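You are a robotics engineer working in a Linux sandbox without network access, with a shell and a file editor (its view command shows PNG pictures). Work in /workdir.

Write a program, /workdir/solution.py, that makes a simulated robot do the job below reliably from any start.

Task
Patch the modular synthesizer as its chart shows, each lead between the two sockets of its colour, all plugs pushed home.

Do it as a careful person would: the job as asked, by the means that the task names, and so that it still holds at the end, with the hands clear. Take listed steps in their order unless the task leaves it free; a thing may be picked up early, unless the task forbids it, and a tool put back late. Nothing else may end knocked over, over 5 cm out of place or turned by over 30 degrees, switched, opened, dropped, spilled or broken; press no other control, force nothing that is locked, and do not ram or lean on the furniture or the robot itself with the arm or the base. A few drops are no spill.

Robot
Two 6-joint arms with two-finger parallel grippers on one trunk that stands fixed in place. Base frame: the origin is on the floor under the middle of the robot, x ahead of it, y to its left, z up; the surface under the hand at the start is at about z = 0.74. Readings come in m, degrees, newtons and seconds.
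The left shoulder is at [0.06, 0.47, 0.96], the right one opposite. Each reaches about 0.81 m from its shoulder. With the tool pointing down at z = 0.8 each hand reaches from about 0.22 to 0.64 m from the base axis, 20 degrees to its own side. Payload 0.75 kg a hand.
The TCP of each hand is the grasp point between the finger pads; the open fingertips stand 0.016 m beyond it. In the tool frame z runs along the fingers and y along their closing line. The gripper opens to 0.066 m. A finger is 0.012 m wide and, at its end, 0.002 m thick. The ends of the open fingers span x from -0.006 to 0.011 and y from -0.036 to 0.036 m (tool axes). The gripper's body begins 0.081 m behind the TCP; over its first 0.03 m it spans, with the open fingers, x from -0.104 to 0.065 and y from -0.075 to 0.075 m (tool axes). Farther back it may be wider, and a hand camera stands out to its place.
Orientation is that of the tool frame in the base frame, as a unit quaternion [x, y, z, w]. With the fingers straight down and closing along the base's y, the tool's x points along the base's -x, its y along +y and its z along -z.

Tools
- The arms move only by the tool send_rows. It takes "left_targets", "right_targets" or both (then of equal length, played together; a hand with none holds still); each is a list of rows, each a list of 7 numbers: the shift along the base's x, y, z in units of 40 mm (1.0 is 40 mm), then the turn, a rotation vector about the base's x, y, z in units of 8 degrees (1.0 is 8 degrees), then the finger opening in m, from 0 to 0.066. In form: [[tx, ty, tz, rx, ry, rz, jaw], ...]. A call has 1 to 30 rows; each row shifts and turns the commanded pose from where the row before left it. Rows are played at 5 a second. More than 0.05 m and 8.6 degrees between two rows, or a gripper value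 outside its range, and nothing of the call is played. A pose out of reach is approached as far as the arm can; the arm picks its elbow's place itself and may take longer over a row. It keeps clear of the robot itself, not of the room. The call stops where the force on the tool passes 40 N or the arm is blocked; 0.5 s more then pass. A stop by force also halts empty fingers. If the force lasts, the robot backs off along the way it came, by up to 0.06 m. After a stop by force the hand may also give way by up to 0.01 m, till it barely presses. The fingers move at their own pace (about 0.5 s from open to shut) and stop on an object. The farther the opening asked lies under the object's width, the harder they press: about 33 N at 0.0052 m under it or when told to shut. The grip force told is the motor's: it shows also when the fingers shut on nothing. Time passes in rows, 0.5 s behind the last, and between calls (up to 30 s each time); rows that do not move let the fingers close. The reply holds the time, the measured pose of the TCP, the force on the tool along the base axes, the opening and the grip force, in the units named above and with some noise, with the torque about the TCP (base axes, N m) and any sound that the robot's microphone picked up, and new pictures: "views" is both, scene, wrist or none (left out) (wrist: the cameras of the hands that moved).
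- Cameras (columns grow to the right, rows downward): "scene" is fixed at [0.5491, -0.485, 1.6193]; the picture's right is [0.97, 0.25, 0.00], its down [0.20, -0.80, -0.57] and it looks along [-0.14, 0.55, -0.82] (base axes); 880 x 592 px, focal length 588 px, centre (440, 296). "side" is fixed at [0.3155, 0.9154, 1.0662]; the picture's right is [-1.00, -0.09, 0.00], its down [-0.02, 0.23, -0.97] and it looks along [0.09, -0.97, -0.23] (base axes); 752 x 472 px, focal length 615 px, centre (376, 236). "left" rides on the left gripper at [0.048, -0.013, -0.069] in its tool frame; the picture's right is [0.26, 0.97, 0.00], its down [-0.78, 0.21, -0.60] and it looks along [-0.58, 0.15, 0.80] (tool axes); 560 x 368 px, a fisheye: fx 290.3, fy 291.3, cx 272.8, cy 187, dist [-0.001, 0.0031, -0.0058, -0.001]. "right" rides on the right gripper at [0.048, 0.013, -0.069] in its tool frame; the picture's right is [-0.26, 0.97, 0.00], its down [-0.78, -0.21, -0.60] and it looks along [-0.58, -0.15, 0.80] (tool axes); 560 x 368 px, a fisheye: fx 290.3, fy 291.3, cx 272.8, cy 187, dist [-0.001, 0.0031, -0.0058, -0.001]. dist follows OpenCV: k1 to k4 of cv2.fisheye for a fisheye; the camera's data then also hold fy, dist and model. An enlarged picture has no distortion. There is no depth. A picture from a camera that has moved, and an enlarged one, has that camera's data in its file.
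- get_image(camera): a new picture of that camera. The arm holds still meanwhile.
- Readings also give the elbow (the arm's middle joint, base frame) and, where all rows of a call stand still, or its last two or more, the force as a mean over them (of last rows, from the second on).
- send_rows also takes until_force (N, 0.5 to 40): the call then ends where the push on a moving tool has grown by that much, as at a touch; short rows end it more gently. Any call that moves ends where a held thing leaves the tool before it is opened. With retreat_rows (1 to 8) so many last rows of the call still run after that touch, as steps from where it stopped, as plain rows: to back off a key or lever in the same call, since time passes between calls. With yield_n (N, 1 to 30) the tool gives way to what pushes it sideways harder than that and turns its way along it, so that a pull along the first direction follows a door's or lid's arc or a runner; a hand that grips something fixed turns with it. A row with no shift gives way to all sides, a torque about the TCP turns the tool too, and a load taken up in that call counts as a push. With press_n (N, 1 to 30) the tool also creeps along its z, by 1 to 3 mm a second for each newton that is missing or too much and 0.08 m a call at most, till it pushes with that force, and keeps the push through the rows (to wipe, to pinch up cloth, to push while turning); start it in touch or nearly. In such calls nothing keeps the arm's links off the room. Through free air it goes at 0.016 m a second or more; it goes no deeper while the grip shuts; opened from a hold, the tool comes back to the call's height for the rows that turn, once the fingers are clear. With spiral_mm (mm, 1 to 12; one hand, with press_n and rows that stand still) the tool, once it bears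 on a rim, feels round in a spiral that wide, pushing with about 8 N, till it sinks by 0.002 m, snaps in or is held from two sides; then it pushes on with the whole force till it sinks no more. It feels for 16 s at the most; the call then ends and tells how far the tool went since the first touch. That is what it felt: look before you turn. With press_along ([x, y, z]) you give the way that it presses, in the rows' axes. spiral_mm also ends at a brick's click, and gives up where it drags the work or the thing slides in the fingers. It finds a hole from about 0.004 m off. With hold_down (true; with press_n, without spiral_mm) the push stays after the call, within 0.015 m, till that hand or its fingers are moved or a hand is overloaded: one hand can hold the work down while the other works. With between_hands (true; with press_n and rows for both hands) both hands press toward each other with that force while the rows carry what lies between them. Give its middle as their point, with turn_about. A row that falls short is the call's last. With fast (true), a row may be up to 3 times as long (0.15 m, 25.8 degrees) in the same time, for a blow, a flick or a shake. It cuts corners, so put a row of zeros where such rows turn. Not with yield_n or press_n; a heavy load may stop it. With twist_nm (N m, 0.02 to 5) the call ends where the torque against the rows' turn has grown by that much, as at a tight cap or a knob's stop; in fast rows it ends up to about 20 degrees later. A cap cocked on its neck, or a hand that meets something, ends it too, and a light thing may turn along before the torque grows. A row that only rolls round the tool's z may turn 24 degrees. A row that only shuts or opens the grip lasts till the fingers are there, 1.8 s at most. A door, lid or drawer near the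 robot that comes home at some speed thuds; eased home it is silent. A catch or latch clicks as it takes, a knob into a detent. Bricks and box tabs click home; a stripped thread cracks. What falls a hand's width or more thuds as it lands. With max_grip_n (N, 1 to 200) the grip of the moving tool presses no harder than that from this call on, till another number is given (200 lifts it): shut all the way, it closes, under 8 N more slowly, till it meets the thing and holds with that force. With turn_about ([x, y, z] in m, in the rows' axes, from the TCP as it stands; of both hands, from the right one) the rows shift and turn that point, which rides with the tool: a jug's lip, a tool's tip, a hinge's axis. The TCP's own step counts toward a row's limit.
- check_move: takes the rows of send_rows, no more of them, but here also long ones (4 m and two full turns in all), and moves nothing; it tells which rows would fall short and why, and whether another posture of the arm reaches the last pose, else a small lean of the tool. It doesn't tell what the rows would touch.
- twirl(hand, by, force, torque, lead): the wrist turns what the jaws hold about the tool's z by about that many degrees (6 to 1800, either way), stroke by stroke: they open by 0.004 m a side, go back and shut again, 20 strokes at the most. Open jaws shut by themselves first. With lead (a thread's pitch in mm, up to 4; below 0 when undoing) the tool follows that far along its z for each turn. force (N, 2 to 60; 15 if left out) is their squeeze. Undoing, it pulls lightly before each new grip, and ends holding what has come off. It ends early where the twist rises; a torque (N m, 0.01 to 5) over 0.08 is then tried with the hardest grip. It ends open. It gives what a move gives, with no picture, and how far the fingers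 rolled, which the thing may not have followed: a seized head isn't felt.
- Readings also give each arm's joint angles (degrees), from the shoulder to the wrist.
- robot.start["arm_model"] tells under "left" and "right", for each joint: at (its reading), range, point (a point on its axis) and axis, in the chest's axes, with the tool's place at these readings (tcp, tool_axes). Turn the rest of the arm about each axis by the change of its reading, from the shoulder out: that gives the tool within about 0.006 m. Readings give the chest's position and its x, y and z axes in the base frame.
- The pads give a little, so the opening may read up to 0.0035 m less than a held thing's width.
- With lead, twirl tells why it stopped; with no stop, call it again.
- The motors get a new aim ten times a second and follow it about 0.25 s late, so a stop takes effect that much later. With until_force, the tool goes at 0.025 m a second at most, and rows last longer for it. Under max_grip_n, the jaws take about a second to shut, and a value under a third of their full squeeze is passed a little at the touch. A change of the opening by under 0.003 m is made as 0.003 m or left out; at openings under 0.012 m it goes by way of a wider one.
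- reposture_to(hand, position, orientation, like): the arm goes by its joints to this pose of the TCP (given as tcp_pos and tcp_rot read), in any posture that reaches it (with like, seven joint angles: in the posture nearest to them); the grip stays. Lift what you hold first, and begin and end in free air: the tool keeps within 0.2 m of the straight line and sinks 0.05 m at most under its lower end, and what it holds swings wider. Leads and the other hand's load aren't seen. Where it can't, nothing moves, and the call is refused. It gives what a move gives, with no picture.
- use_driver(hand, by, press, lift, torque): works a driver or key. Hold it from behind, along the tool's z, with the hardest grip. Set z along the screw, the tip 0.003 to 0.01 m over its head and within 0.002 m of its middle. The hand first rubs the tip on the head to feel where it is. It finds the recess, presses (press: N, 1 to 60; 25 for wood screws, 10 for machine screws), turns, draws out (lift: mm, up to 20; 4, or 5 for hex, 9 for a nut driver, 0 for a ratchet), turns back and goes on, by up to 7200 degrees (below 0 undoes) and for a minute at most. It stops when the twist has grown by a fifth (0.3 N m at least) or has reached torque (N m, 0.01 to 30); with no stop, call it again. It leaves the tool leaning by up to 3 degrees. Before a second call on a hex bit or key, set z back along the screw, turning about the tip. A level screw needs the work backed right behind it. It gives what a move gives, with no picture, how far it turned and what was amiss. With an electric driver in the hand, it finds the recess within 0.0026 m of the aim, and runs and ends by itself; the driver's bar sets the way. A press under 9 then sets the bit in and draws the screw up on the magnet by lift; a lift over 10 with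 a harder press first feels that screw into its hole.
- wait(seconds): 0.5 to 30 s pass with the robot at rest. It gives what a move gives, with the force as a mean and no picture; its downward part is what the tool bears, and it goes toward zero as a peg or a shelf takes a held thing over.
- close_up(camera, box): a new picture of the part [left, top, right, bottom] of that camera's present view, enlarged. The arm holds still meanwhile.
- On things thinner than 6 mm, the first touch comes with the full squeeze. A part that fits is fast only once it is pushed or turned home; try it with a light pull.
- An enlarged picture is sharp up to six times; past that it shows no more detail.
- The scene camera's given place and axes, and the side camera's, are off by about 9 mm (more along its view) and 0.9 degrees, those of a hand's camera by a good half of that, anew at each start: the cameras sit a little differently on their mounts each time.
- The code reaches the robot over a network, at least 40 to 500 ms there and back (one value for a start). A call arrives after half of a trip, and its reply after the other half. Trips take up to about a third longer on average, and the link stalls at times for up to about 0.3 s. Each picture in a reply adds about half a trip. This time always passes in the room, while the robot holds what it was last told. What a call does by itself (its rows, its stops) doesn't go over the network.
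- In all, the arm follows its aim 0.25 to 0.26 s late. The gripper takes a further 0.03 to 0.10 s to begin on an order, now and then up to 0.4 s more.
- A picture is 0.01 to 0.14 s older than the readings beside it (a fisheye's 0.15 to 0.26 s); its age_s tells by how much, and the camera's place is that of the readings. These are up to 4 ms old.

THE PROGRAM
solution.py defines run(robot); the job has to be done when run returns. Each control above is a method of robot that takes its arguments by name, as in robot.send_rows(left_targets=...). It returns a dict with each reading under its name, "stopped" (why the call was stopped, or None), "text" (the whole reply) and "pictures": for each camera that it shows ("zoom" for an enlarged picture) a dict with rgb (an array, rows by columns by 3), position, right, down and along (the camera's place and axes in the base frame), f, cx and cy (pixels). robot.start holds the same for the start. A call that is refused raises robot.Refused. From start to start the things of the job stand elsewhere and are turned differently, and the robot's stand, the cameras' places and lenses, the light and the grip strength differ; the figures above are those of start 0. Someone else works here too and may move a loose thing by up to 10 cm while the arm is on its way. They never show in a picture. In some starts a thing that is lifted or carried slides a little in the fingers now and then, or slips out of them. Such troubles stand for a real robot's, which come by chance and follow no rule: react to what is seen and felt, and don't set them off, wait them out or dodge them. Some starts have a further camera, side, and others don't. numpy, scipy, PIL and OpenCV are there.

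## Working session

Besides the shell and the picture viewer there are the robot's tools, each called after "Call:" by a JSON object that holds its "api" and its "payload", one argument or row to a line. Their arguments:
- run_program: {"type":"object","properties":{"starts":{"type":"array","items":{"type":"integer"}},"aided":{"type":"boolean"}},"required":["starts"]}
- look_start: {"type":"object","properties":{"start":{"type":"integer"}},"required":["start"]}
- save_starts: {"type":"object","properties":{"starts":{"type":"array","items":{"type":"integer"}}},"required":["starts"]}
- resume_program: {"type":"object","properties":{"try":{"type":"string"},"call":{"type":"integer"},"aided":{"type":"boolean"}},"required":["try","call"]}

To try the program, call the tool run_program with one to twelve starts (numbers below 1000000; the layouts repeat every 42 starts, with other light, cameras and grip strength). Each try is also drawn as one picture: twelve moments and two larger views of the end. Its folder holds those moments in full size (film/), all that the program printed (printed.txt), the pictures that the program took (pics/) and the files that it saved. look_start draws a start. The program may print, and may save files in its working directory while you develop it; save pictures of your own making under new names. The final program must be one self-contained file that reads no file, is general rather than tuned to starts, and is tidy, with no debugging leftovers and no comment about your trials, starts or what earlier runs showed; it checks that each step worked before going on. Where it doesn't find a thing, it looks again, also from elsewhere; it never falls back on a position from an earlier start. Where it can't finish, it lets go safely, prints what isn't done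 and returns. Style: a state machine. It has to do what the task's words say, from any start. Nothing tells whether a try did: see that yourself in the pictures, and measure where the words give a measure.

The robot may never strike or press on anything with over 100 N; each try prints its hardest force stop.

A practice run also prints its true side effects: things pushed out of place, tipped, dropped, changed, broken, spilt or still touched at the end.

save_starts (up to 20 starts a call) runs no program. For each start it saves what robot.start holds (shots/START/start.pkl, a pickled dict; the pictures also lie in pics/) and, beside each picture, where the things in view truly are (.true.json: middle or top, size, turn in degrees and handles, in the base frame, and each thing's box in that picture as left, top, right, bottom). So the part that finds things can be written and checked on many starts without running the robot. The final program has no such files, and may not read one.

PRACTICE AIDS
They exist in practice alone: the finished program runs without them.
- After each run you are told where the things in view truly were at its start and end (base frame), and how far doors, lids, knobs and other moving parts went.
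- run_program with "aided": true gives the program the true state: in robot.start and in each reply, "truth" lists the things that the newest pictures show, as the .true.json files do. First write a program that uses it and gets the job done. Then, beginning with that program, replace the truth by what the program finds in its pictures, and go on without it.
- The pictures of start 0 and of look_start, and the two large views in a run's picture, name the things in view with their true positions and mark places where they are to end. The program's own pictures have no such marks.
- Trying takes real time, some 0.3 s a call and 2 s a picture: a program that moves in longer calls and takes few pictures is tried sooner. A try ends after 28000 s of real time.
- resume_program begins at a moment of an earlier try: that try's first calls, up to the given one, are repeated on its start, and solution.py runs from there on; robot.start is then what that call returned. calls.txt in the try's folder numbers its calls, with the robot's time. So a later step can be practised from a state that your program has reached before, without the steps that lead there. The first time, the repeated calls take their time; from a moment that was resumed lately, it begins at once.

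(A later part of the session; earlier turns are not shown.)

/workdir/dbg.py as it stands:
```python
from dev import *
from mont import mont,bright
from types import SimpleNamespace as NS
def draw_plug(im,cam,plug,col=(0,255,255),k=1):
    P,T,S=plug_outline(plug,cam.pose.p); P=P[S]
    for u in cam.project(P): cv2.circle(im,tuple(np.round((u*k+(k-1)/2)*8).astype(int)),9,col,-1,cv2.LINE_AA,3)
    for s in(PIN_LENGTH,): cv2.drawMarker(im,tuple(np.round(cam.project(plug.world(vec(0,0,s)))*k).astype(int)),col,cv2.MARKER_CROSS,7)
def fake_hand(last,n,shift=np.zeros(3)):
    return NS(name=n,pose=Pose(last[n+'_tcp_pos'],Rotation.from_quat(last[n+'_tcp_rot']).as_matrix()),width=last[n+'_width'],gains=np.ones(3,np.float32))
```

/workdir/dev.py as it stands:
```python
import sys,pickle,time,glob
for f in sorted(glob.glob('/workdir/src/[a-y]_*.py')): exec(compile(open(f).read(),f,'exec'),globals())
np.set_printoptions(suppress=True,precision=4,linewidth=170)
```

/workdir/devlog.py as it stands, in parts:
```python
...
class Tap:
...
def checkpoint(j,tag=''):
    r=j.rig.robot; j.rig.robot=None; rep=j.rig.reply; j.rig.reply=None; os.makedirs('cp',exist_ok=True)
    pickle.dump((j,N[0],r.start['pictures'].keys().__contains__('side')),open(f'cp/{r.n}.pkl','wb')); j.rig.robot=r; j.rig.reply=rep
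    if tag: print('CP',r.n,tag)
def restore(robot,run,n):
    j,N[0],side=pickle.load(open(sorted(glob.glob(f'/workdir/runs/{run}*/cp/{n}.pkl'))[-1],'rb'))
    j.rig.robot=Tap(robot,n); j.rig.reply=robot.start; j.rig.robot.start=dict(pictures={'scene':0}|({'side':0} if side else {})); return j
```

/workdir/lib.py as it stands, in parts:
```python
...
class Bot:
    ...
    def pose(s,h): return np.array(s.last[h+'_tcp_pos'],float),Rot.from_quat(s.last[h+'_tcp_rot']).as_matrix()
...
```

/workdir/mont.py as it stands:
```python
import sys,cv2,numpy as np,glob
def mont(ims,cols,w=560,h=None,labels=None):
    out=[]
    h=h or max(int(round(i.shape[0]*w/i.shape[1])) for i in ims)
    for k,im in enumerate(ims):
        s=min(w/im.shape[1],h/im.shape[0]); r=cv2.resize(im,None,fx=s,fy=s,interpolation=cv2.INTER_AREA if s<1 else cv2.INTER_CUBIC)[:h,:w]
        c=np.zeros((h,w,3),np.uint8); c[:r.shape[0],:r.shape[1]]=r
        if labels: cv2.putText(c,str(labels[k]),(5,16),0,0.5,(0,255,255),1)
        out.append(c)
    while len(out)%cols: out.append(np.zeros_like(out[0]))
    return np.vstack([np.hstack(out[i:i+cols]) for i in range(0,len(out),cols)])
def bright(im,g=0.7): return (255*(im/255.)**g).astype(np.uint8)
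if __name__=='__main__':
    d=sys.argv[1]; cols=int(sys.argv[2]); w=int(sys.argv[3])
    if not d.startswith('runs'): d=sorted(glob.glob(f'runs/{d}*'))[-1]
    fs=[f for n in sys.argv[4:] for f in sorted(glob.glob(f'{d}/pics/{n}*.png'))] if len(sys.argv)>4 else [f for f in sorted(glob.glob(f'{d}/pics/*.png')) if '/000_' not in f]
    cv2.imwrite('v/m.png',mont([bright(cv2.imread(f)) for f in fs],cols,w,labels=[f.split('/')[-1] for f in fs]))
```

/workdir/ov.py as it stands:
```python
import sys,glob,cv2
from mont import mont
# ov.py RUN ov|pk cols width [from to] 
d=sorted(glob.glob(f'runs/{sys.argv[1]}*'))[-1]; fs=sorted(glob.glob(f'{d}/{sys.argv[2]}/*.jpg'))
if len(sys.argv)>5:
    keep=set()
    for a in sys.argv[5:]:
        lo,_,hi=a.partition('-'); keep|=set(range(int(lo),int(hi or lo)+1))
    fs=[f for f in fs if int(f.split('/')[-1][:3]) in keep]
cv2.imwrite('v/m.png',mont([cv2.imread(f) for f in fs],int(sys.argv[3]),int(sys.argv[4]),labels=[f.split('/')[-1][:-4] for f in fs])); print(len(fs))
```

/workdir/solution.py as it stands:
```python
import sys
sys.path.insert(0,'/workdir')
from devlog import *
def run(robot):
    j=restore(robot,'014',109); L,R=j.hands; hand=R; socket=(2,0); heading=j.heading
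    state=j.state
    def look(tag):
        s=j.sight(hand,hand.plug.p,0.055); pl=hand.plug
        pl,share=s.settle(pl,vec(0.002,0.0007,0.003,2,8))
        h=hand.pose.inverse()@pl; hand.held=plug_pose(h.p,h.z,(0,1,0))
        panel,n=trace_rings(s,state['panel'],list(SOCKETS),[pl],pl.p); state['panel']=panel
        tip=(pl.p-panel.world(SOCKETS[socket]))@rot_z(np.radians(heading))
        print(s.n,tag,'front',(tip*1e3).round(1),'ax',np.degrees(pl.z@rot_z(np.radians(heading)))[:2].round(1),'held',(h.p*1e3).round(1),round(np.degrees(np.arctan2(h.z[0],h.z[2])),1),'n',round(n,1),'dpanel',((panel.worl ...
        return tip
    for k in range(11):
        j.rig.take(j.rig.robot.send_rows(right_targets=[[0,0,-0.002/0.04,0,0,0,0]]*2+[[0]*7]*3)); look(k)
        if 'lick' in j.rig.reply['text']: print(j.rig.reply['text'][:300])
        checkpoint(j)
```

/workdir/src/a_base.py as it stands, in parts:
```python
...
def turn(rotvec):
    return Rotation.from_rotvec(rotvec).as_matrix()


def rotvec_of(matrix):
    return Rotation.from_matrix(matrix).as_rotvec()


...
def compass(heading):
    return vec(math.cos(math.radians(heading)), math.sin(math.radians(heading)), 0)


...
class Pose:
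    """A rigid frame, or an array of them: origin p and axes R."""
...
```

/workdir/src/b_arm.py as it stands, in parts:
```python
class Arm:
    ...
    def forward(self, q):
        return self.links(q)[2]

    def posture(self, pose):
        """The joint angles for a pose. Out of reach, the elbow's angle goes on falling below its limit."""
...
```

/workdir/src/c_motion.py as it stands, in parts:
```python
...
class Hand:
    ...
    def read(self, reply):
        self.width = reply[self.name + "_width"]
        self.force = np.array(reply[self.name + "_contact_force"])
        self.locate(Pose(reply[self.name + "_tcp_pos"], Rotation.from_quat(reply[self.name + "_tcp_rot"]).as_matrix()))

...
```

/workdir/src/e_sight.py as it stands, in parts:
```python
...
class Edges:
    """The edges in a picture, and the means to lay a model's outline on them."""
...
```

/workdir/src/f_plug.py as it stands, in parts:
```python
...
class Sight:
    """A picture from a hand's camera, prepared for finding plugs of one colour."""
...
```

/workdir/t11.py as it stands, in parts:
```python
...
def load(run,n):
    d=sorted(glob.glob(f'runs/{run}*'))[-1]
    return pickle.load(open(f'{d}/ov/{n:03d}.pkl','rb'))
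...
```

```bash
cd /workdir && cp runs/014_start0/ov/030.jpg runs/015_start0/ov/ && python3 ov.py 015 ov 4 480; python3 - <<'E'
import pickle,numpy as np
np.set_printoptions(suppress=True,precision=3,linewidth=200)
for run in('014','015'):
 for n,name,k,r in pickle.load(open(f'/workdir/runs/{run}_start0/log.pkl','rb')):
    if name=='send_rows':
        rows=np.array(k['right_targets']); print(n,len(rows),(rows[:,:3].sum(0)*40).round(1),(rows[:,3:6].sum(0)*8).round(1),r['right_joint angles'],r['right_tcp_pos'],r['right_contact_force'],r['right_ft_torque'])
print(r['text'][:1500] if 'text' in r else r)
print([x for x in pickle.load(open(f'/workdir/runs/{run}_start0/log.pkl','rb'))][-2][3]['text'][:1200])
E
```

```text
12
87 4 [ -0.4   6.2 -27.6] [-0.1 -0.3 -0.5] [52.0, 44.2, 0.0, 58.8, -2.0, 52.9, -0.7] [0.45, 0.0196, 0.8843] [3.6, 3.3, 5.1] [-0.11, 0.2, -0.02]
89 3 [ 3.2 -2.2  5.6] [ 2.7 -1.1 -0.1] [51.8, 43.7, 0.0, 62.3, -1.5, 48.7, -0.8] [0.4493, 0.0179, 0.8727] [13.1, 16.2, -1.3] [-0.24, 0.04, -0.02]
91 3 [ -1.5  -0.9 -13.7] [-0.7  0.8  0. ] [51.7, 43.6, 0.0, 62.5, -1.2, 48.6, -1.0] [0.4488, 0.0177, 0.8725] [3.3, 4.1, 3.1] [-0.24, 0.02, 0.01]
93 4 [ -1.    0.9 -10.2] [-0.4  0.3  0.1] [51.7, 43.7, 0.0, 63.0, -1.0, 47.5, -1.1] [0.4494, 0.0188, 0.8703] [-1.9, -4.4, 7.2] [-0.29, 0.02, 0.0]
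95 4 [1.6 1.8 1.2] [ 0.2 -0.1 -0.1] [51.7, 44.0, 0.0, 62.2, -1.0, 48.1, -1.2] [0.45, 0.0195, 0.8704] [-9.0, -11.8, 5.3] [0.04, -0.18, 0.01]
97 3 [-2.4 -2.  18.3] [ 1.7 -1.   0.1] [51.7, 43.1, 0.0, 64.4, -0.9, 46.6, -1.2] [0.4474, 0.0168, 0.8687] [13.1, 16.1, -1.4] [-0.26, 0.06, 0.07]
99 3 [-0.6 -0.2  3.2] [ 1.1 -1.2  0. ] [51.8, 41.6, 0.0, 67.2, -1.1, 43.7, -1.0] [0.4455, 0.0157, 0.8707] [13.0, 14.9, -2.5] [-0.25, 0.08, 0.05]
101 3 [3.4 0.4 2.3] [-0.   0.3 -0.2] [51.8, 41.6, 0.0, 66.5, -1.1, 44.3, -1.0] [0.4462, 0.0166, 0.8743] [-0.6, -2.8, -3.8] [0.21, -0.26, 0.06]
103 3 [ -2.2  -4.  -19.3] [-1.2  0.9  0. ] [51.7, 41.7, 0.0, 67.0, -0.6, 43.7, -1.4] [0.4463, 0.0163, 0.8715] [-1.7, -2.6, 2.8] [0.14, -0.24, 0.02]
105 3 [2.5 2.4 0.4] [ 0.  -0.5 -0.1] [51.7, 42.2, 0.0, 66.2, -1.1, 43.9, -1.0] [0.4483, 0.0168, 0.8701] [-1.2, -2.9, 3.8] [-0.2, 0.22, -0.07]
107 4 [-3.9 -1.  -1.7] [ 0.1 -0.1  0.4] [51.8, 42.2, 0.0, 67.3, -1.5, 42.7, -0.7] [0.4467, 0.0166, 0.8648] [1.3, 0.6, -1.1] [0.24, -0.29, 0.0]
110 5 [ 0.  0. -4.] [0. 0. 0.] [51.8, 42.2, 0.0, 67.3, -1.4, 42.7, -0.7] [0.4467, 0.0165, 0.8647] [3.8, 3.2, 4.0] [-0.22, 0.08, -0.04]
112 5 [ 0.  0. -4.] [0. 0. 0.] [51.8, 42.3, 0.0, 67.9, -1.4, 41.8, -0.7] [0.4465, 0.0164, 0.8623] [-2.4, -3.4, 2.8] [0.06, -0.13, 0.0]
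114 5 [ 0.  0. -4.] [0. 0. 0.] [51.8, 42.4, 0.0, 67.9, -1.4, 41.7, -0.7] [0.4466, 0.0167, 0.861] [0.2, -1.1, 6.1] [-0.3, 0.22, -0.04]
116 5 [ 0.  0. -4.] [0. 0. 0.] [51.8, 42.5, 0.0, 68.2, -1.4, 41.1, -0.7] [0.4469, 0.017, 0.8592] [1.4, 0.8, 8.0] [-0.32, 0.26, -0.02]
118 5 [ 0.  0. -4.] [0. 0. 0.] [51.8, 42.5, 0.0, 68.4, -1.4, 40.5, -0.7] [0.4473, 0.0175, 0.8584] [0.6, -0.6, 10.9] [-0.32, 0.29, -0.06]
120 5 [ 0.  0. -4.] [0. 0. 0.] [51.8, 42.8, 0.0, 68.5, -1.4, 39.9, -0.7] [0.4476, 0.0179, 0.8554] [0.4, -0.8, 10.2] [-0.25, 0.21, -0.01]
122 5 [ 0.  0. -4.] [0. 0. 0.] [51.8, 43.0, 0.0, 68.5, -1.5, 39.7, -0.7] [0.4478, 0.0182, 0.8531] [0.6, -3.0, 15.7] [-0.36, 0.34, -0.03]
124 5 [ 0.  0. -4.] [0. 0. 0.] [51.8, 43.0, 0.0, 68.7, -1.5, 39.3, -0.7] [0.4481, 0.0185, 0.8529] [-2.9, -2.9, 18.6] [-0.35, 0.3, -0.01]
126 5 [ 0.  0. -4.] [0. 0. 0.] [51.8, 43.0, 0.0, 68.8, -1.4, 39.0, -0.7] [0.4483, 0.0186, 0.8524] [-5.7, -8.5, 20.5] [-0.34, 0.32, -0.04]
128 5 [ 0.  0. -4.] [0. 0. 0.] [51.8, 43.1, 0.0, 69.0, -1.5, 38.4, -0.7] [0.4487, 0.0192, 0.8514] [-5.1, -9.4, 21.5] [-0.3, 0.36, -0.06]
130 5 [ 0.  0. -4.] [0. 0. 0.] [51.8, 43.2, 0.0, 69.2, -1.5, 37.7, -0.7] [0.4495, 0.0197, 0.8499] [-5.8, -8.6, 22.6] [-0.33, 0.27, -0.05]
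1.53 times; it has an f, cx and cy of its own
clock: 176.8
left_tcp_pos: [0.5615, 0.0665, 0.879]
left_tcp_rot: [0.588, 0.674, -0.276, 0.353]
left_contact_force: [-3.5, 0.5, -0.8]
left_mean force: [-3.18, 0.61, -0.37]
left_ft_torque: [0.09, -0.07, -0.05]
left_width: 0.0074
left_gripper_force: 33.4
left_joint angles: [27.6, 46.6, 0.0, 67.9, 61.6, 45.5, -92.5]
left_elbow: [0.2891, 0.35, 1.1231]
right_tcp_pos: [0.4495, 0.0197, 0.8499]
right_tcp_rot: [-0.434, 0.863, 0.103, 0.237]
right_contact_force: [-5.8, -8.6, 22.6]
right_mean force: [-5.48, -8.82, 22.46]
right_ft_torque: [-0.33, 0.27, -0.05]
right_width: 0.0125
right_gripper_force: 32.6
right_joint angles: [51.8, 43.2, 0.0, 69.2, -1.5, 37.7, -0.7]
right_elbow: [0.214, -0.2739, 1.138]
right joints allow a turn about the tool's z of: [170.0, -170.0]
chest position: [-0.0004, -0.0002, 0.9598]
chest axes: [[1.0, 0.0, 0.0005], [0.0, 1.0, 0.0003], [-0.0005, -0.0003, 1.0]]
```

View /workdir/v/m.png

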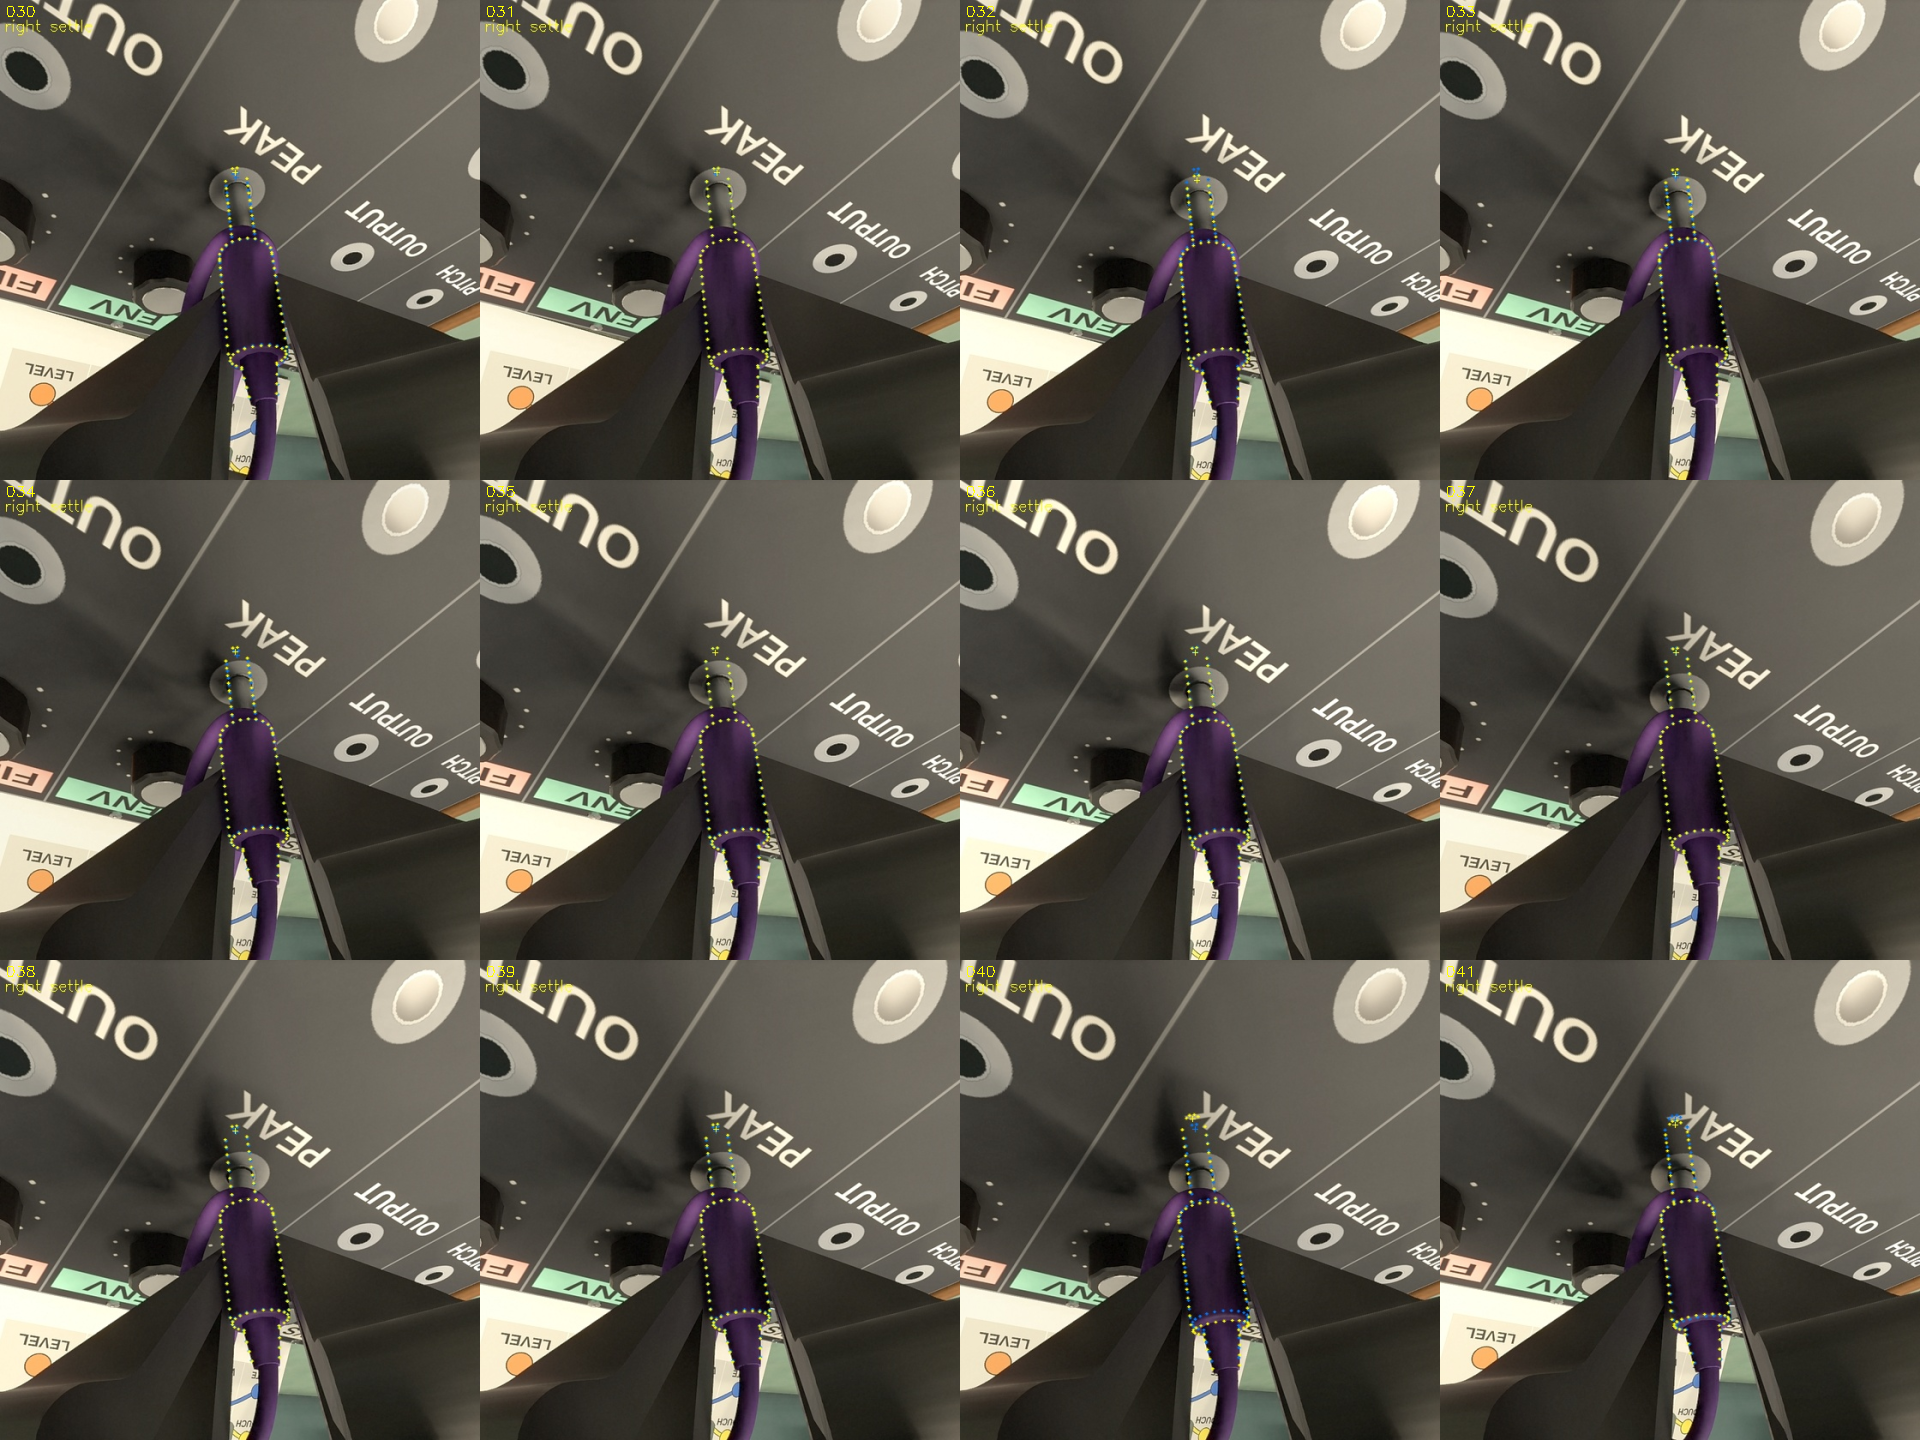

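```bash
cd /workdir && python3 - <<'E'
s=open('solution.py').read()
s=s.replace("'014',109","'015',131").replace("range(11)","range(8)").replace("[[0,0,-0.002/0.04,0,0,0,0]]*2","[[*(-0.0004*compass(heading)[:2]/0.04),-0.002/0.04,0,0,0,0]]*2")
s=s.replace("if 'lick' in j.rig.reply['text']: print(j.rig.reply['text'][:300])","print(j.rig.reply['text'].split('clock')[0][:200],[k for k in j.rig.reply if 'sound' in k])")
open('solution.py','w').write(s)
E
```

```text
(no output)
```

Call:
{"api": "resume_program", "payload": {
  "try": "015_start0",
  "call": 131
}}

```text
start 0: the program ran to its end; ended at 192 s after 16 calls; force stops 0; side effects: sy purple a is still touched; sy purple b is still touched; sy purple lead is still touched; picture: runs/016_start0/film.png
truly, at the start (base frame, m): red synthesizer lead middle [0.281, 0.341, 0.743]; red synthesizer plug middle [0.272, 0.24, 0.747], turned 42.0 degrees; red synthesizer plug middle [0.312, 0.244, 0.747], turned 159.0 degrees; yellow synthesizer lead middle [0.265, -0.291, 0.743]; yellow synthesizer plug middle [0.253, -0.19, 0.747], turned 121.0 degrees; yellow synthesizer plug middle [0.293, -0.193, 0.747], turned 51.0 degrees; blue synthesizer lead middle [0.392, 0.373, 0.743]; blue synthesizer plug middle [0.359, 0.276, 0.747], turned 27.0 degrees; blue synthesizer plug middle [0.398, 0.271, 0.747], turned 144.0 degrees; white synthesizer lead middle [0.434, -0.294, 0.743]; white synthesizer plug middle [0.406, -0.196, 0.747], turned 131.0 degrees; white synthesizer plug middle [0.446, -0.193, 0.747], turned 60.0 degrees; purple synthesizer lead middle [0.454, 0.357, 0.743]; purple synthesizer plug middle [0.446, 0.255, 0.747], turned 42.0 degrees; purple synthesizer plug middle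 [0.486, 0.26, 0.747], turned 159.0 degrees; orange synthesizer lead middle [0.517, -0.295, 0.743]
truly, at the end (base frame, m): red synthesizer lead middle [0.281, 0.341, 0.743]; red synthesizer plug middle [0.272, 0.24, 0.747], turned 42.0 degrees; red synthesizer plug middle [0.312, 0.244, 0.747], turned 159.0 degrees; yellow synthesizer lead middle [0.265, -0.291, 0.743]; yellow synthesizer plug middle [0.253, -0.19, 0.747], turned 121.0 degrees; yellow synthesizer plug middle [0.293, -0.193, 0.747], turned 51.0 degrees; blue synthesizer lead middle [0.392, 0.373, 0.743]; blue synthesizer plug middle [0.359, 0.276, 0.747], turned 27.0 degrees; blue synthesizer plug middle [0.398, 0.271, 0.747], turned 144.0 degrees; white synthesizer lead middle [0.434, -0.294, 0.743]; white synthesizer plug middle [0.406, -0.196, 0.747], turned 131.0 degrees; white synthesizer plug middle [0.446, -0.193, 0.747], turned 60.0 degrees; purple synthesizer lead middle [0.487, 0.031, 0.863]; purple synthesizer plug middle [0.56, 0.075, 0.889], turned 87.0 degrees; purple synthesizer plug middle [0.447, 0.018, 0.827], turned 168.0 degrees; orange synthesizer lead middle [0.517, -0.295, 0.743]
42 0 front [ 1.8 -0.2 11.1] ax [-8.1  1.4] held [12.6 -0.3 20.2] 39.1 n 2.2 dpanel [ 0.4 -2.3  2.8] F [-12.4  -1.4  25. ] None 0.0125
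 []
43 1 front [ 1.8 -0.4 11.2] ax [-7.7  1.1] held [12.8 -0.4 19. ] 39.1 n 2.1 dpanel [ 0.5 -2.2  2.7] F [-12.5  -0.8  27.4] None 0.0125
 []
44 2 front [ 1.3 -0.5 11.6] ax [-7.1  0.5] held [13.  -0.6 17.5] 38.8 n 2.0 dpanel [ 0.8 -1.8  1.8] F [-12.2  -1.5  25.3] None 0.0129
 []
45 3 front [ 1.3 -0.6 11.7] ax [-6.3  0.2] held [12.7 -0.7 14.5] 38.6 n 2.1 dpanel [ 0.3 -2.2  2.9] F [-10.4  -0.7  26.5] None 0.0125
 []
46 4 front [ 0.1 -0.   5.6] ax [-4.9  1.9] held [15.3 -0.  14.4] 37.4 n 1.6 dpanel [ 0.2 -2.5  3.1] F [-2.4 -0.7 23.5] None 0.0113
 []
47 5 front [-2.5  0.4 -0.4] ax [-9.3  2.9] held [18.7  0.4 14.7] 41.8 n 1.2 dpanel [ 0.3 -2.5  3.2] F [-1.2 -0.6 25.3] None 0.0113
 []
48 6 front [-1.8  0.3 -0.9] ax [-8.5  2.8] held [18.5  0.3 14.9] 41.2 n 1.1 dpanel [ 0.2 -2.6  3.3] F [-3.6 -0.1 29.1] None 0.0113
 []
49 7 front [-1.   0.1 -1.6] ax [-8.9  2.9] held [18.4  0.3 14.8] 42.0 n 1.1 dpanel [-0.4 -3.   3.7] F [-4.2  0.3 32.8] None 0.0113
 []
```

```bash
cd /workdir && python3 ov.py 016 ov 4 480; python3 - <<'E'
import pickle,numpy as np
np.set_printoptions(suppress=True,precision=3,linewidth=200)
for run in('016',):
 for n,name,k,r in pickle.load(open(f'/workdir/runs/{run}_start0/log.pkl','rb')):
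    if name=='send_rows':
        rows=np.array(k['right_targets']); print(n,len(rows),(rows[:,:3].sum(0)*40).round(1),(rows[:,3:6].sum(0)*8).round(1),r['right_joint angles'],r['right_tcp_pos'],r['right_contact_force'],r['right_ft_torque'])
E
ls runs/016_start0/film
```

```text
8
132 5 [-0.5 -0.6 -4. ] [0. 0. 0.] [51.8, 43.4, 0.0, 69.3, -1.5, 37.2, -0.7] [0.45, 0.0204, 0.8491] [-6.6, -10.6, 25.0] [-0.37, 0.35, -0.06]
134 5 [-0.5 -0.6 -4. ] [0. 0. 0.] [51.8, 43.4, 0.0, 69.6, -1.5, 36.5, -0.7] [0.4502, 0.0209, 0.8481] [-7.2, -10.3, 27.4] [-0.39, 0.34, 0.0]
136 5 [-0.5 -0.6 -4. ] [0. 0. 0.] [51.8, 43.5, 0.0, 69.8, -1.5, 35.7, -0.7] [0.4507, 0.0213, 0.8465] [-6.4, -10.5, 25.3] [-0.31, 0.35, -0.07]
138 5 [-0.5 -0.6 -4. ] [0. 0. 0.] [51.8, 43.5, 0.0, 70.3, -1.5, 34.8, -0.7] [0.4512, 0.0219, 0.8448] [-5.9, -8.6, 26.5] [-0.35, 0.34, -0.04]
140 5 [-0.5 -0.6 -4. ] [0. 0. 0.] [51.8, 44.0, 0.0, 70.4, -1.5, 33.9, -0.7] [0.4516, 0.0226, 0.8404] [-0.9, -2.3, 23.5] [-0.37, 0.3, -0.04]
142 5 [-0.5 -0.6 -4. ] [0. 0. 0.] [51.8, 44.4, 0.0, 70.6, -1.5, 33.4, -0.6] [0.4515, 0.0229, 0.8364] [-0.3, -1.3, 25.3] [-0.33, 0.28, -0.02]
144 5 [-0.5 -0.6 -4. ] [0. 0. 0.] [51.8, 44.3, 0.0, 70.7, -1.5, 33.0, -0.5] [0.4516, 0.0231, 0.836] [-2.2, -2.9, 29.1] [-0.3, 0.39, -0.01]
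146 5 [-0.5 -0.6 -4. ] [0. 0. 0.] [51.8, 44.3, 0.0, 71.1, -1.5, 32.4, -0.4] [0.4518, 0.0231, 0.8358] [-2.8, -3.1, 32.8] [-0.33, 0.47, 0.0]
00_155s.png
01_155s.png
02_164s.png
03_164s.png
04_164s.png
05_173s.png
06_173s.png
07_182s.png
08_182s.png
09_182s.png
10_192s.png
11_192s.png
```

View /workdir/v/m.png

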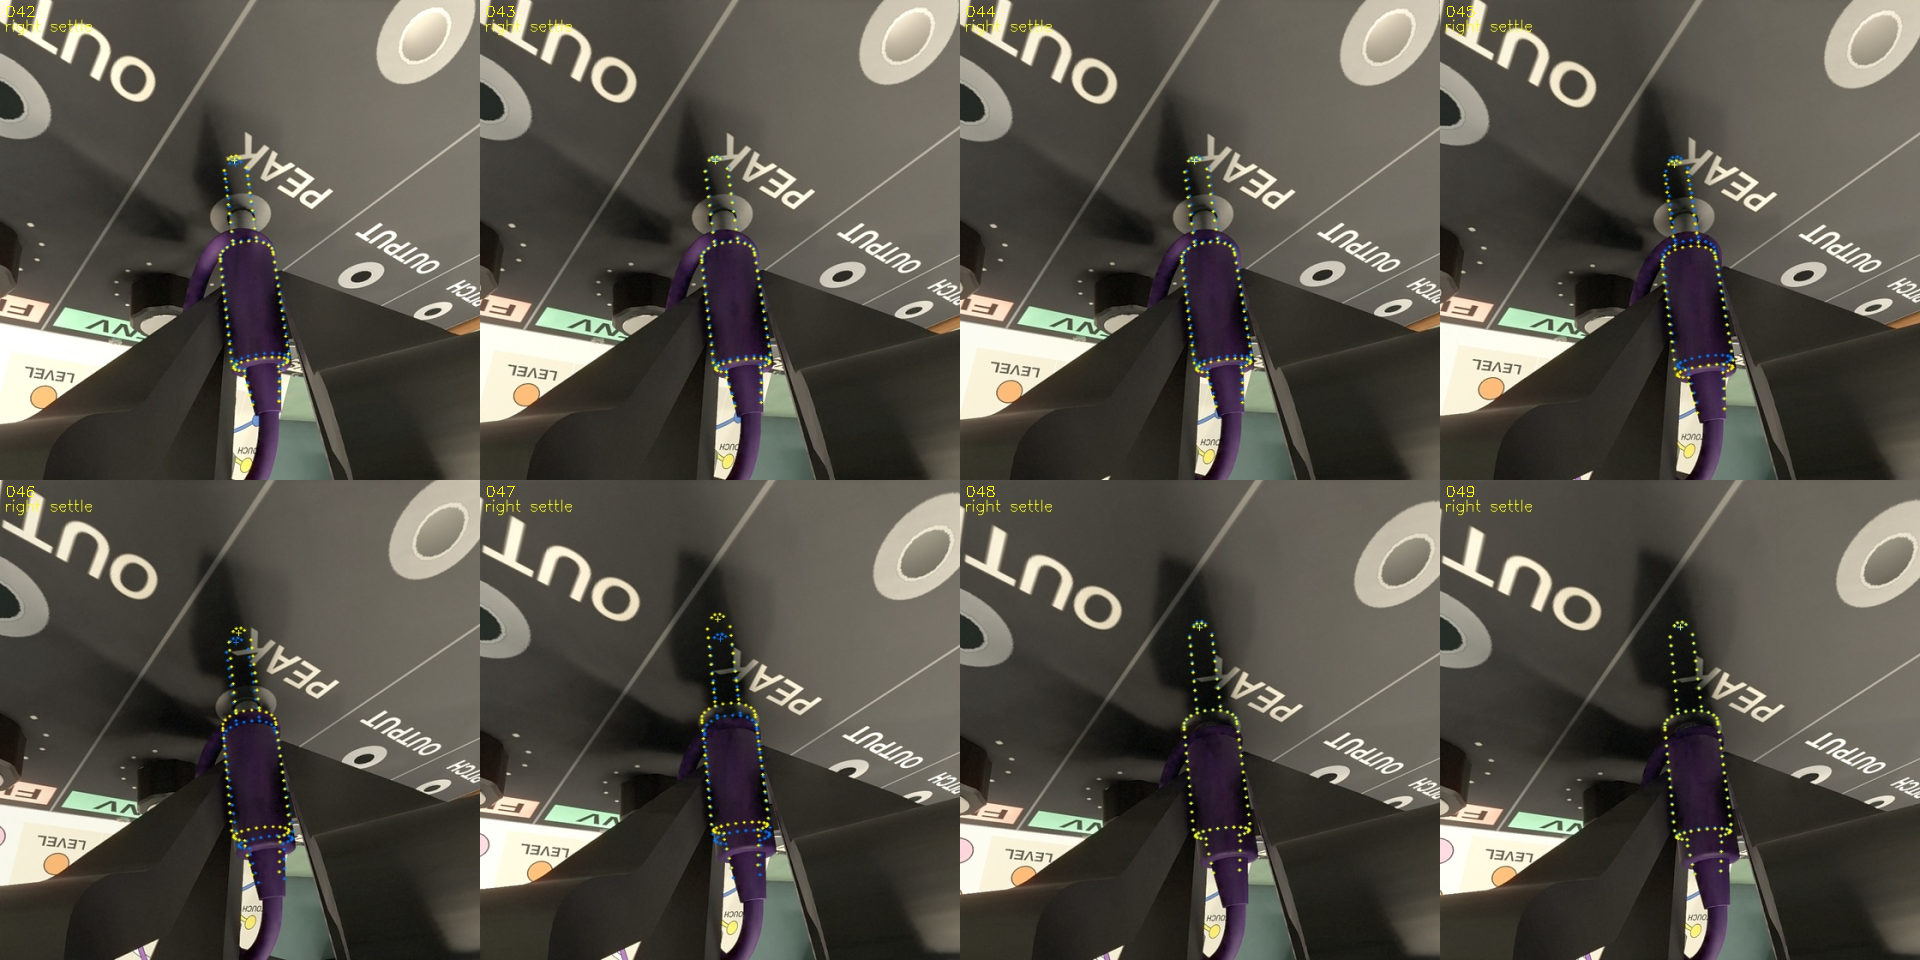

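```bash
cd /workdir
cat > t15.py <<'E'
from dev import *
st=pickle.load(open('shots/0/start.pkl','rb'))
log=[]
for run,last in(('012',86),('014',109),('015',131),('016',999)):
    log+=[x for x in pickle.load(open(f'runs/{run}_start0/log.pkl','rb')) if x[0]<=last]
def jac(arm,q):
    p0=arm.forward(q); J=np.zeros((6,6))
    for i in range(6):
        d=np.zeros(6); d[i]=1e-5; p=arm.forward(q+d); J[:3,i]=(p.p-p0.p)/1e-5; J[3:,i]=rotvec_of(p.R@p0.R.T)/1e-5
    return J
for n in HANDS:
    arm=Arm(st,n); pose=lambda r:Pose(r[n+'_tcp_pos'],Rotation.from_quat(r[n+'_tcp_rot']).as_matrix())
    cmd=pose(st); E=[];T=[];Q=[]
    for i,name,k,r in log:
        if name=='send_rows' and n+'_targets' in k:
            for row in k[n+'_targets']: cmd=Pose(cmd.p+np.array(row[:3])*0.04,turn(np.radians(row[3:6])*8)@cmd.R)
            q=arm.posture(pose(r)); E.append(arm.posture(cmd)-q); Q.append(q)
            T.append(-jac(arm,q).T@np.r_[r.get(n+'_mean force',r[n+'_contact_force']),r[n+'_ft_torque']])
    E,T=np.array(E),np.array(T)
    for j in range(6):
        A=np.c_[E[:,j],np.ones(len(E))]; c=np.linalg.lstsq(A,T[:,j],rcond=None)[0]
        print(n,j,c.round(2),np.std(A@c-T[:,j]).round(2),np.std(T[:,j]).round(2))
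    if n=='right':
        for e,t in list(zip(E,T))[-32:]: print(np.degrees(e).round(2),t.round(2))
E
python3 t15.py
```

```text
left 0 [57.94 -0.38] 0.98 1.01
left 1 [61.87  0.54] 1.44 1.67
left 2 [90.95 -0.25] 2.58 2.95
left 3 [-3.2   0.04] 0.36 0.36
left 4 [87.44  1.2 ] 1.98 2.12
left 5 [-1.52  0.02] 0.06 0.06
right 0 [64.69 -0.44] 0.29 0.39
right 1 [231.85   0.84] 2.29 6.18
right 2 [74.57  2.34] 3.32 3.45
right 3 [-4.62 -0.05] 0.13 0.14
right 4 [12.58  0.57] 1.58 1.58
right 5 [-0.41 -0.  ] 0.05 0.05
[ 0.23  0.22 -0.38 -1.25 -0.25  0.39] [-0.34 -0.94 -3.28 -0.09 -2.73 -0.04]
[ 1.05  0.72 -0.41 -1.72 -0.23  1.03] [ 0.77  2.57  1.98  0.14  0.57 -0.06]
[ 1.27  0.58 -0.11 -1.93 -0.45  1.87] [ 1.04  2.73  2.02  0.2   0.57 -0.05]
[ 0.82 -1.   -0.13 -1.46 -0.41  1.34] [0.56 1.1  4.92 0.28 3.44 0.04]
[ 0.89  0.2   0.   -1.6  -0.76  1.63] [0.46 1.86 2.43 0.26 1.19 0.07]
[ 1.03  1.21 -0.63 -1.75 -0.    1.62] [ 0.58  3.64  1.2   0.31 -0.4   0.07]
[ 1.06  1.18 -0.66 -1.96 -0.41  1.95] [ 0.53  2.09 -1.91  0.24 -2.15  0.06]
[ 1.   -1.08  0.13 -1.65 -0.68  1.73] [0.61 1.02 4.89 0.31 3.33 0.12]
[ 1.02 -0.87 -0.47 -1.98 -0.37  1.96] [0.53 0.05 4.26 0.25 3.02 0.09]
[ 0.76 -0.3  -1.36 -1.76  0.27  1.83] [ 0.25 -2.16 -1.58  0.15 -0.34  0.08]
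[ 0.78  0.78 -0.57 -2.07 -0.01  2.08] [0.27 2.82 1.94 0.17 0.73 0.06]
[ 0.88  0.79 -0.81 -2.17 -0.23  2.06] [ 0.61  0.59 -1.66  0.05 -1.59 -0.08]
[ 0.88  0.07 -0.19 -1.65 -0.17  1.48] [0.53 2.06 3.33 0.21 2.05 0.03]
[ 0.89  0.4  -0.02 -1.71 -0.64  1.6 ] [0.52 2.65 2.66 0.18 1.05 0.  ]
[ 0.87  0.71 -0.35 -1.68 -0.35  1.47] [0.56 2.42 1.75 0.19 0.64 0.03]
[ 0.86  0.86 -0.1  -1.7  -0.76  1.5 ] [ 0.55  3.65  1.85  0.13  0.08 -0.02]
[ 0.87  1.1  -0.19 -1.76 -0.63  1.61] [ 0.65  4.84  3.06  0.15  0.6  -0.01]
[ 0.92  1.4  -0.21 -1.99 -0.59  1.86] [ 0.57  5.93  3.32  0.08  0.48 -0.06]
[ 0.88  1.5  -0.25 -1.84 -0.44  1.74] [ 0.53  5.92  3.53  0.12  0.7  -0.01]
[ 0.89  1.53  0.07 -1.96 -0.89  1.85] [ 0.83  7.74  3.85  0.15  0.33 -0.04]
[ 0.9   1.9   0.06 -2.   -1.    1.91] [ 0.43 10.52  5.19  0.11  0.55 -0.01]
[ 0.92  2.31 -0.1  -2.07 -0.99  2.04] [ 0.8  11.26  4.39  0.14 -0.21 -0.05]
[ 0.91  2.58 -0.06 -2.05 -1.02  1.93] [ 0.8  11.51  4.29  0.07 -0.32 -0.09]
[ 0.97  2.84 -0.2  -2.24 -0.72  2.17] [ 0.8  12.49  5.07  0.16  0.02 -0.04]
[ 0.93  2.91  0.26 -2.1  -1.05  2.07] [ 0.96 13.36  5.05  0.16 -0.26 -0.07]
[ 0.9   3.13  0.34 -2.01 -0.96  1.95] [ 0.57 15.25  6.27  0.14  0.15 -0.  ]
[ 0.94  3.29  0.38 -2.2  -0.74  2.19] [ 0.83 15.22  5.96  0.09  0.01 -0.1 ]
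[ 0.96  3.46  0.35 -2.28 -0.36  2.33] [ 0.8  15.37  7.17  0.13  0.84 -0.05]
[ 0.95  3.28  0.51 -2.34 -0.07  2.43] [ 0.65 14.75  7.5   0.14  1.27 -0.03]
[ 0.92  3.15  0.77 -2.29 -0.18  2.28] [ 0.56 15.48  8.9   0.14  2.08 -0.02]
[ 0.93  3.4   1.   -2.46 -0.51  2.44] [ 0.72 17.49  9.74  0.08  2.16 -0.07]
[ 0.92  3.79  0.93 -2.3  -0.45  2.12] [ 0.5  19.61 10.69  0.02  2.29 -0.08]
```

```bash
cd /workdir && cat > t16.py <<'E'
exec(open('t15.py').read().split("for n in HANDS")[0])
for n in HANDS:
    arm=Arm(st,n); pose=lambda r:Pose(r[n+'_tcp_pos'],Rotation.from_quat(r[n+'_tcp_rot']).as_matrix())
    cmd=pose(st); C=[];Q=[];W=[];D=[]
    for i,name,k,r in log:
        if name=='send_rows' and n+'_targets' in k:
            for row in k[n+'_targets']: cmd=Pose(cmd.p+np.array(row[:3])*0.04,turn(np.radians(row[3:6])*8)@cmd.R)
            Q.append(arm.posture(pose(r))); C.append(cmd); W.append(np.r_[r.get(n+'_mean force',r[n+'_contact_force']),r[n+'_ft_torque']])
    Q,W=np.array(Q),np.array(W); C=Pose([c.p for c in C],[c.R for c in C]); J=np.array([jac(arm,q) for q in Q])
    def errs(x): return arm.posture(Pose(C.p+x[6:9]*1e-3,C.R@turn(x[9:12]*1e-2)))-Q
    for mode in('pos3','pos6','full'):
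        def model(x):
            tau=-errs(x)*x[:6]*10; lam=x[12]**2*1e-4
            if mode=='full':
                A=J@J.swapaxes(1,2)+np.diag([lam]*3+[x[13]**2*1e-2]*3); return np.linalg.solve(A,J@tau[...,None])[...,0]
            m=3 if mode=='pos3' else 6; Jp=J[:,:3,:m]
            F=np.linalg.solve(Jp@Jp.swapaxes(1,2)+lam*np.eye(3),Jp@tau[:,:m,None])[...,0]; return np.c_[F,W[:,3:]]
        f=lambda x:np.r_[((model(x)-W)*[1,1,1,5,5,5]).ravel(),(x[:6]-[4.3,26.5,22.7,1,3.7,1])*0.02,x[6:12]*0.02]
        b=least_squares(f,np.r_[4.3,26.5,22.7,1,3.7,1,np.zeros(6),1,1],loss='soft_l1')
        print(n,mode,(b.x[:6]*10).round(),b.x[6:].round(1),(model(b.x)-W).std(0).round(2),W.std(0).round(2))
E
python3 t16.py
```

```text
left pos3 [ 13.  95. 160.  10.  37.  10.] [-2.7  0.4  4.4  1.5  0.4  0.   0.   1. ] [3.18 3.26 3.39 0.   0.   0.  ] [7.58 7.98 3.76 0.13 0.17 0.11]
left pos6 [ 15. 122. 248.  -2. 118.  10.] [ 1.8  2.2  2.2  2.4 -3.9 -0.2 -3.2  1. ] [3.19 4.23 3.03 0.   0.   0.  ] [7.58 7.98 3.76 0.13 0.17 0.11]
left full [ 15. 124. 239.   2. 117.   4.] [ 1.9  2.2  2.3  2.3 -4.   3.3 -0.  54.4] [3.15 4.16 3.02 0.13 0.17 0.11] [7.58 7.98 3.76 0.13 0.17 0.11]
right pos3 [ 61. 405. 327.  10.  37.  10.] [ 7.1 -0.8  4.7 -1.2 -2.9 -0.4 23.1  1. ] [3.67 4.54 4.29 0.   0.   0.  ] [ 6.12  7.36 10.87  0.2   0.2   0.05]
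right pos6 [ 38. 327. 453.  53. 287.  10.] [ 0.1  3.1  5.9 -2.2 -5.9  0.3 13.5  1. ] [3.18 3.47 3.82 0.   0.   0.  ] [ 6.12  7.36 10.87  0.2   0.2   0.05]
right full [ 48. 325. 446.  77. 285.  80.] [ 0.3  2.7  6.  -2.  -5.6 -1.3 13.1 70.8] [3.08 3.36 3.74 0.18 0.21 0.05] [ 6.12  7.36 10.87  0.2   0.2   0.05]
```

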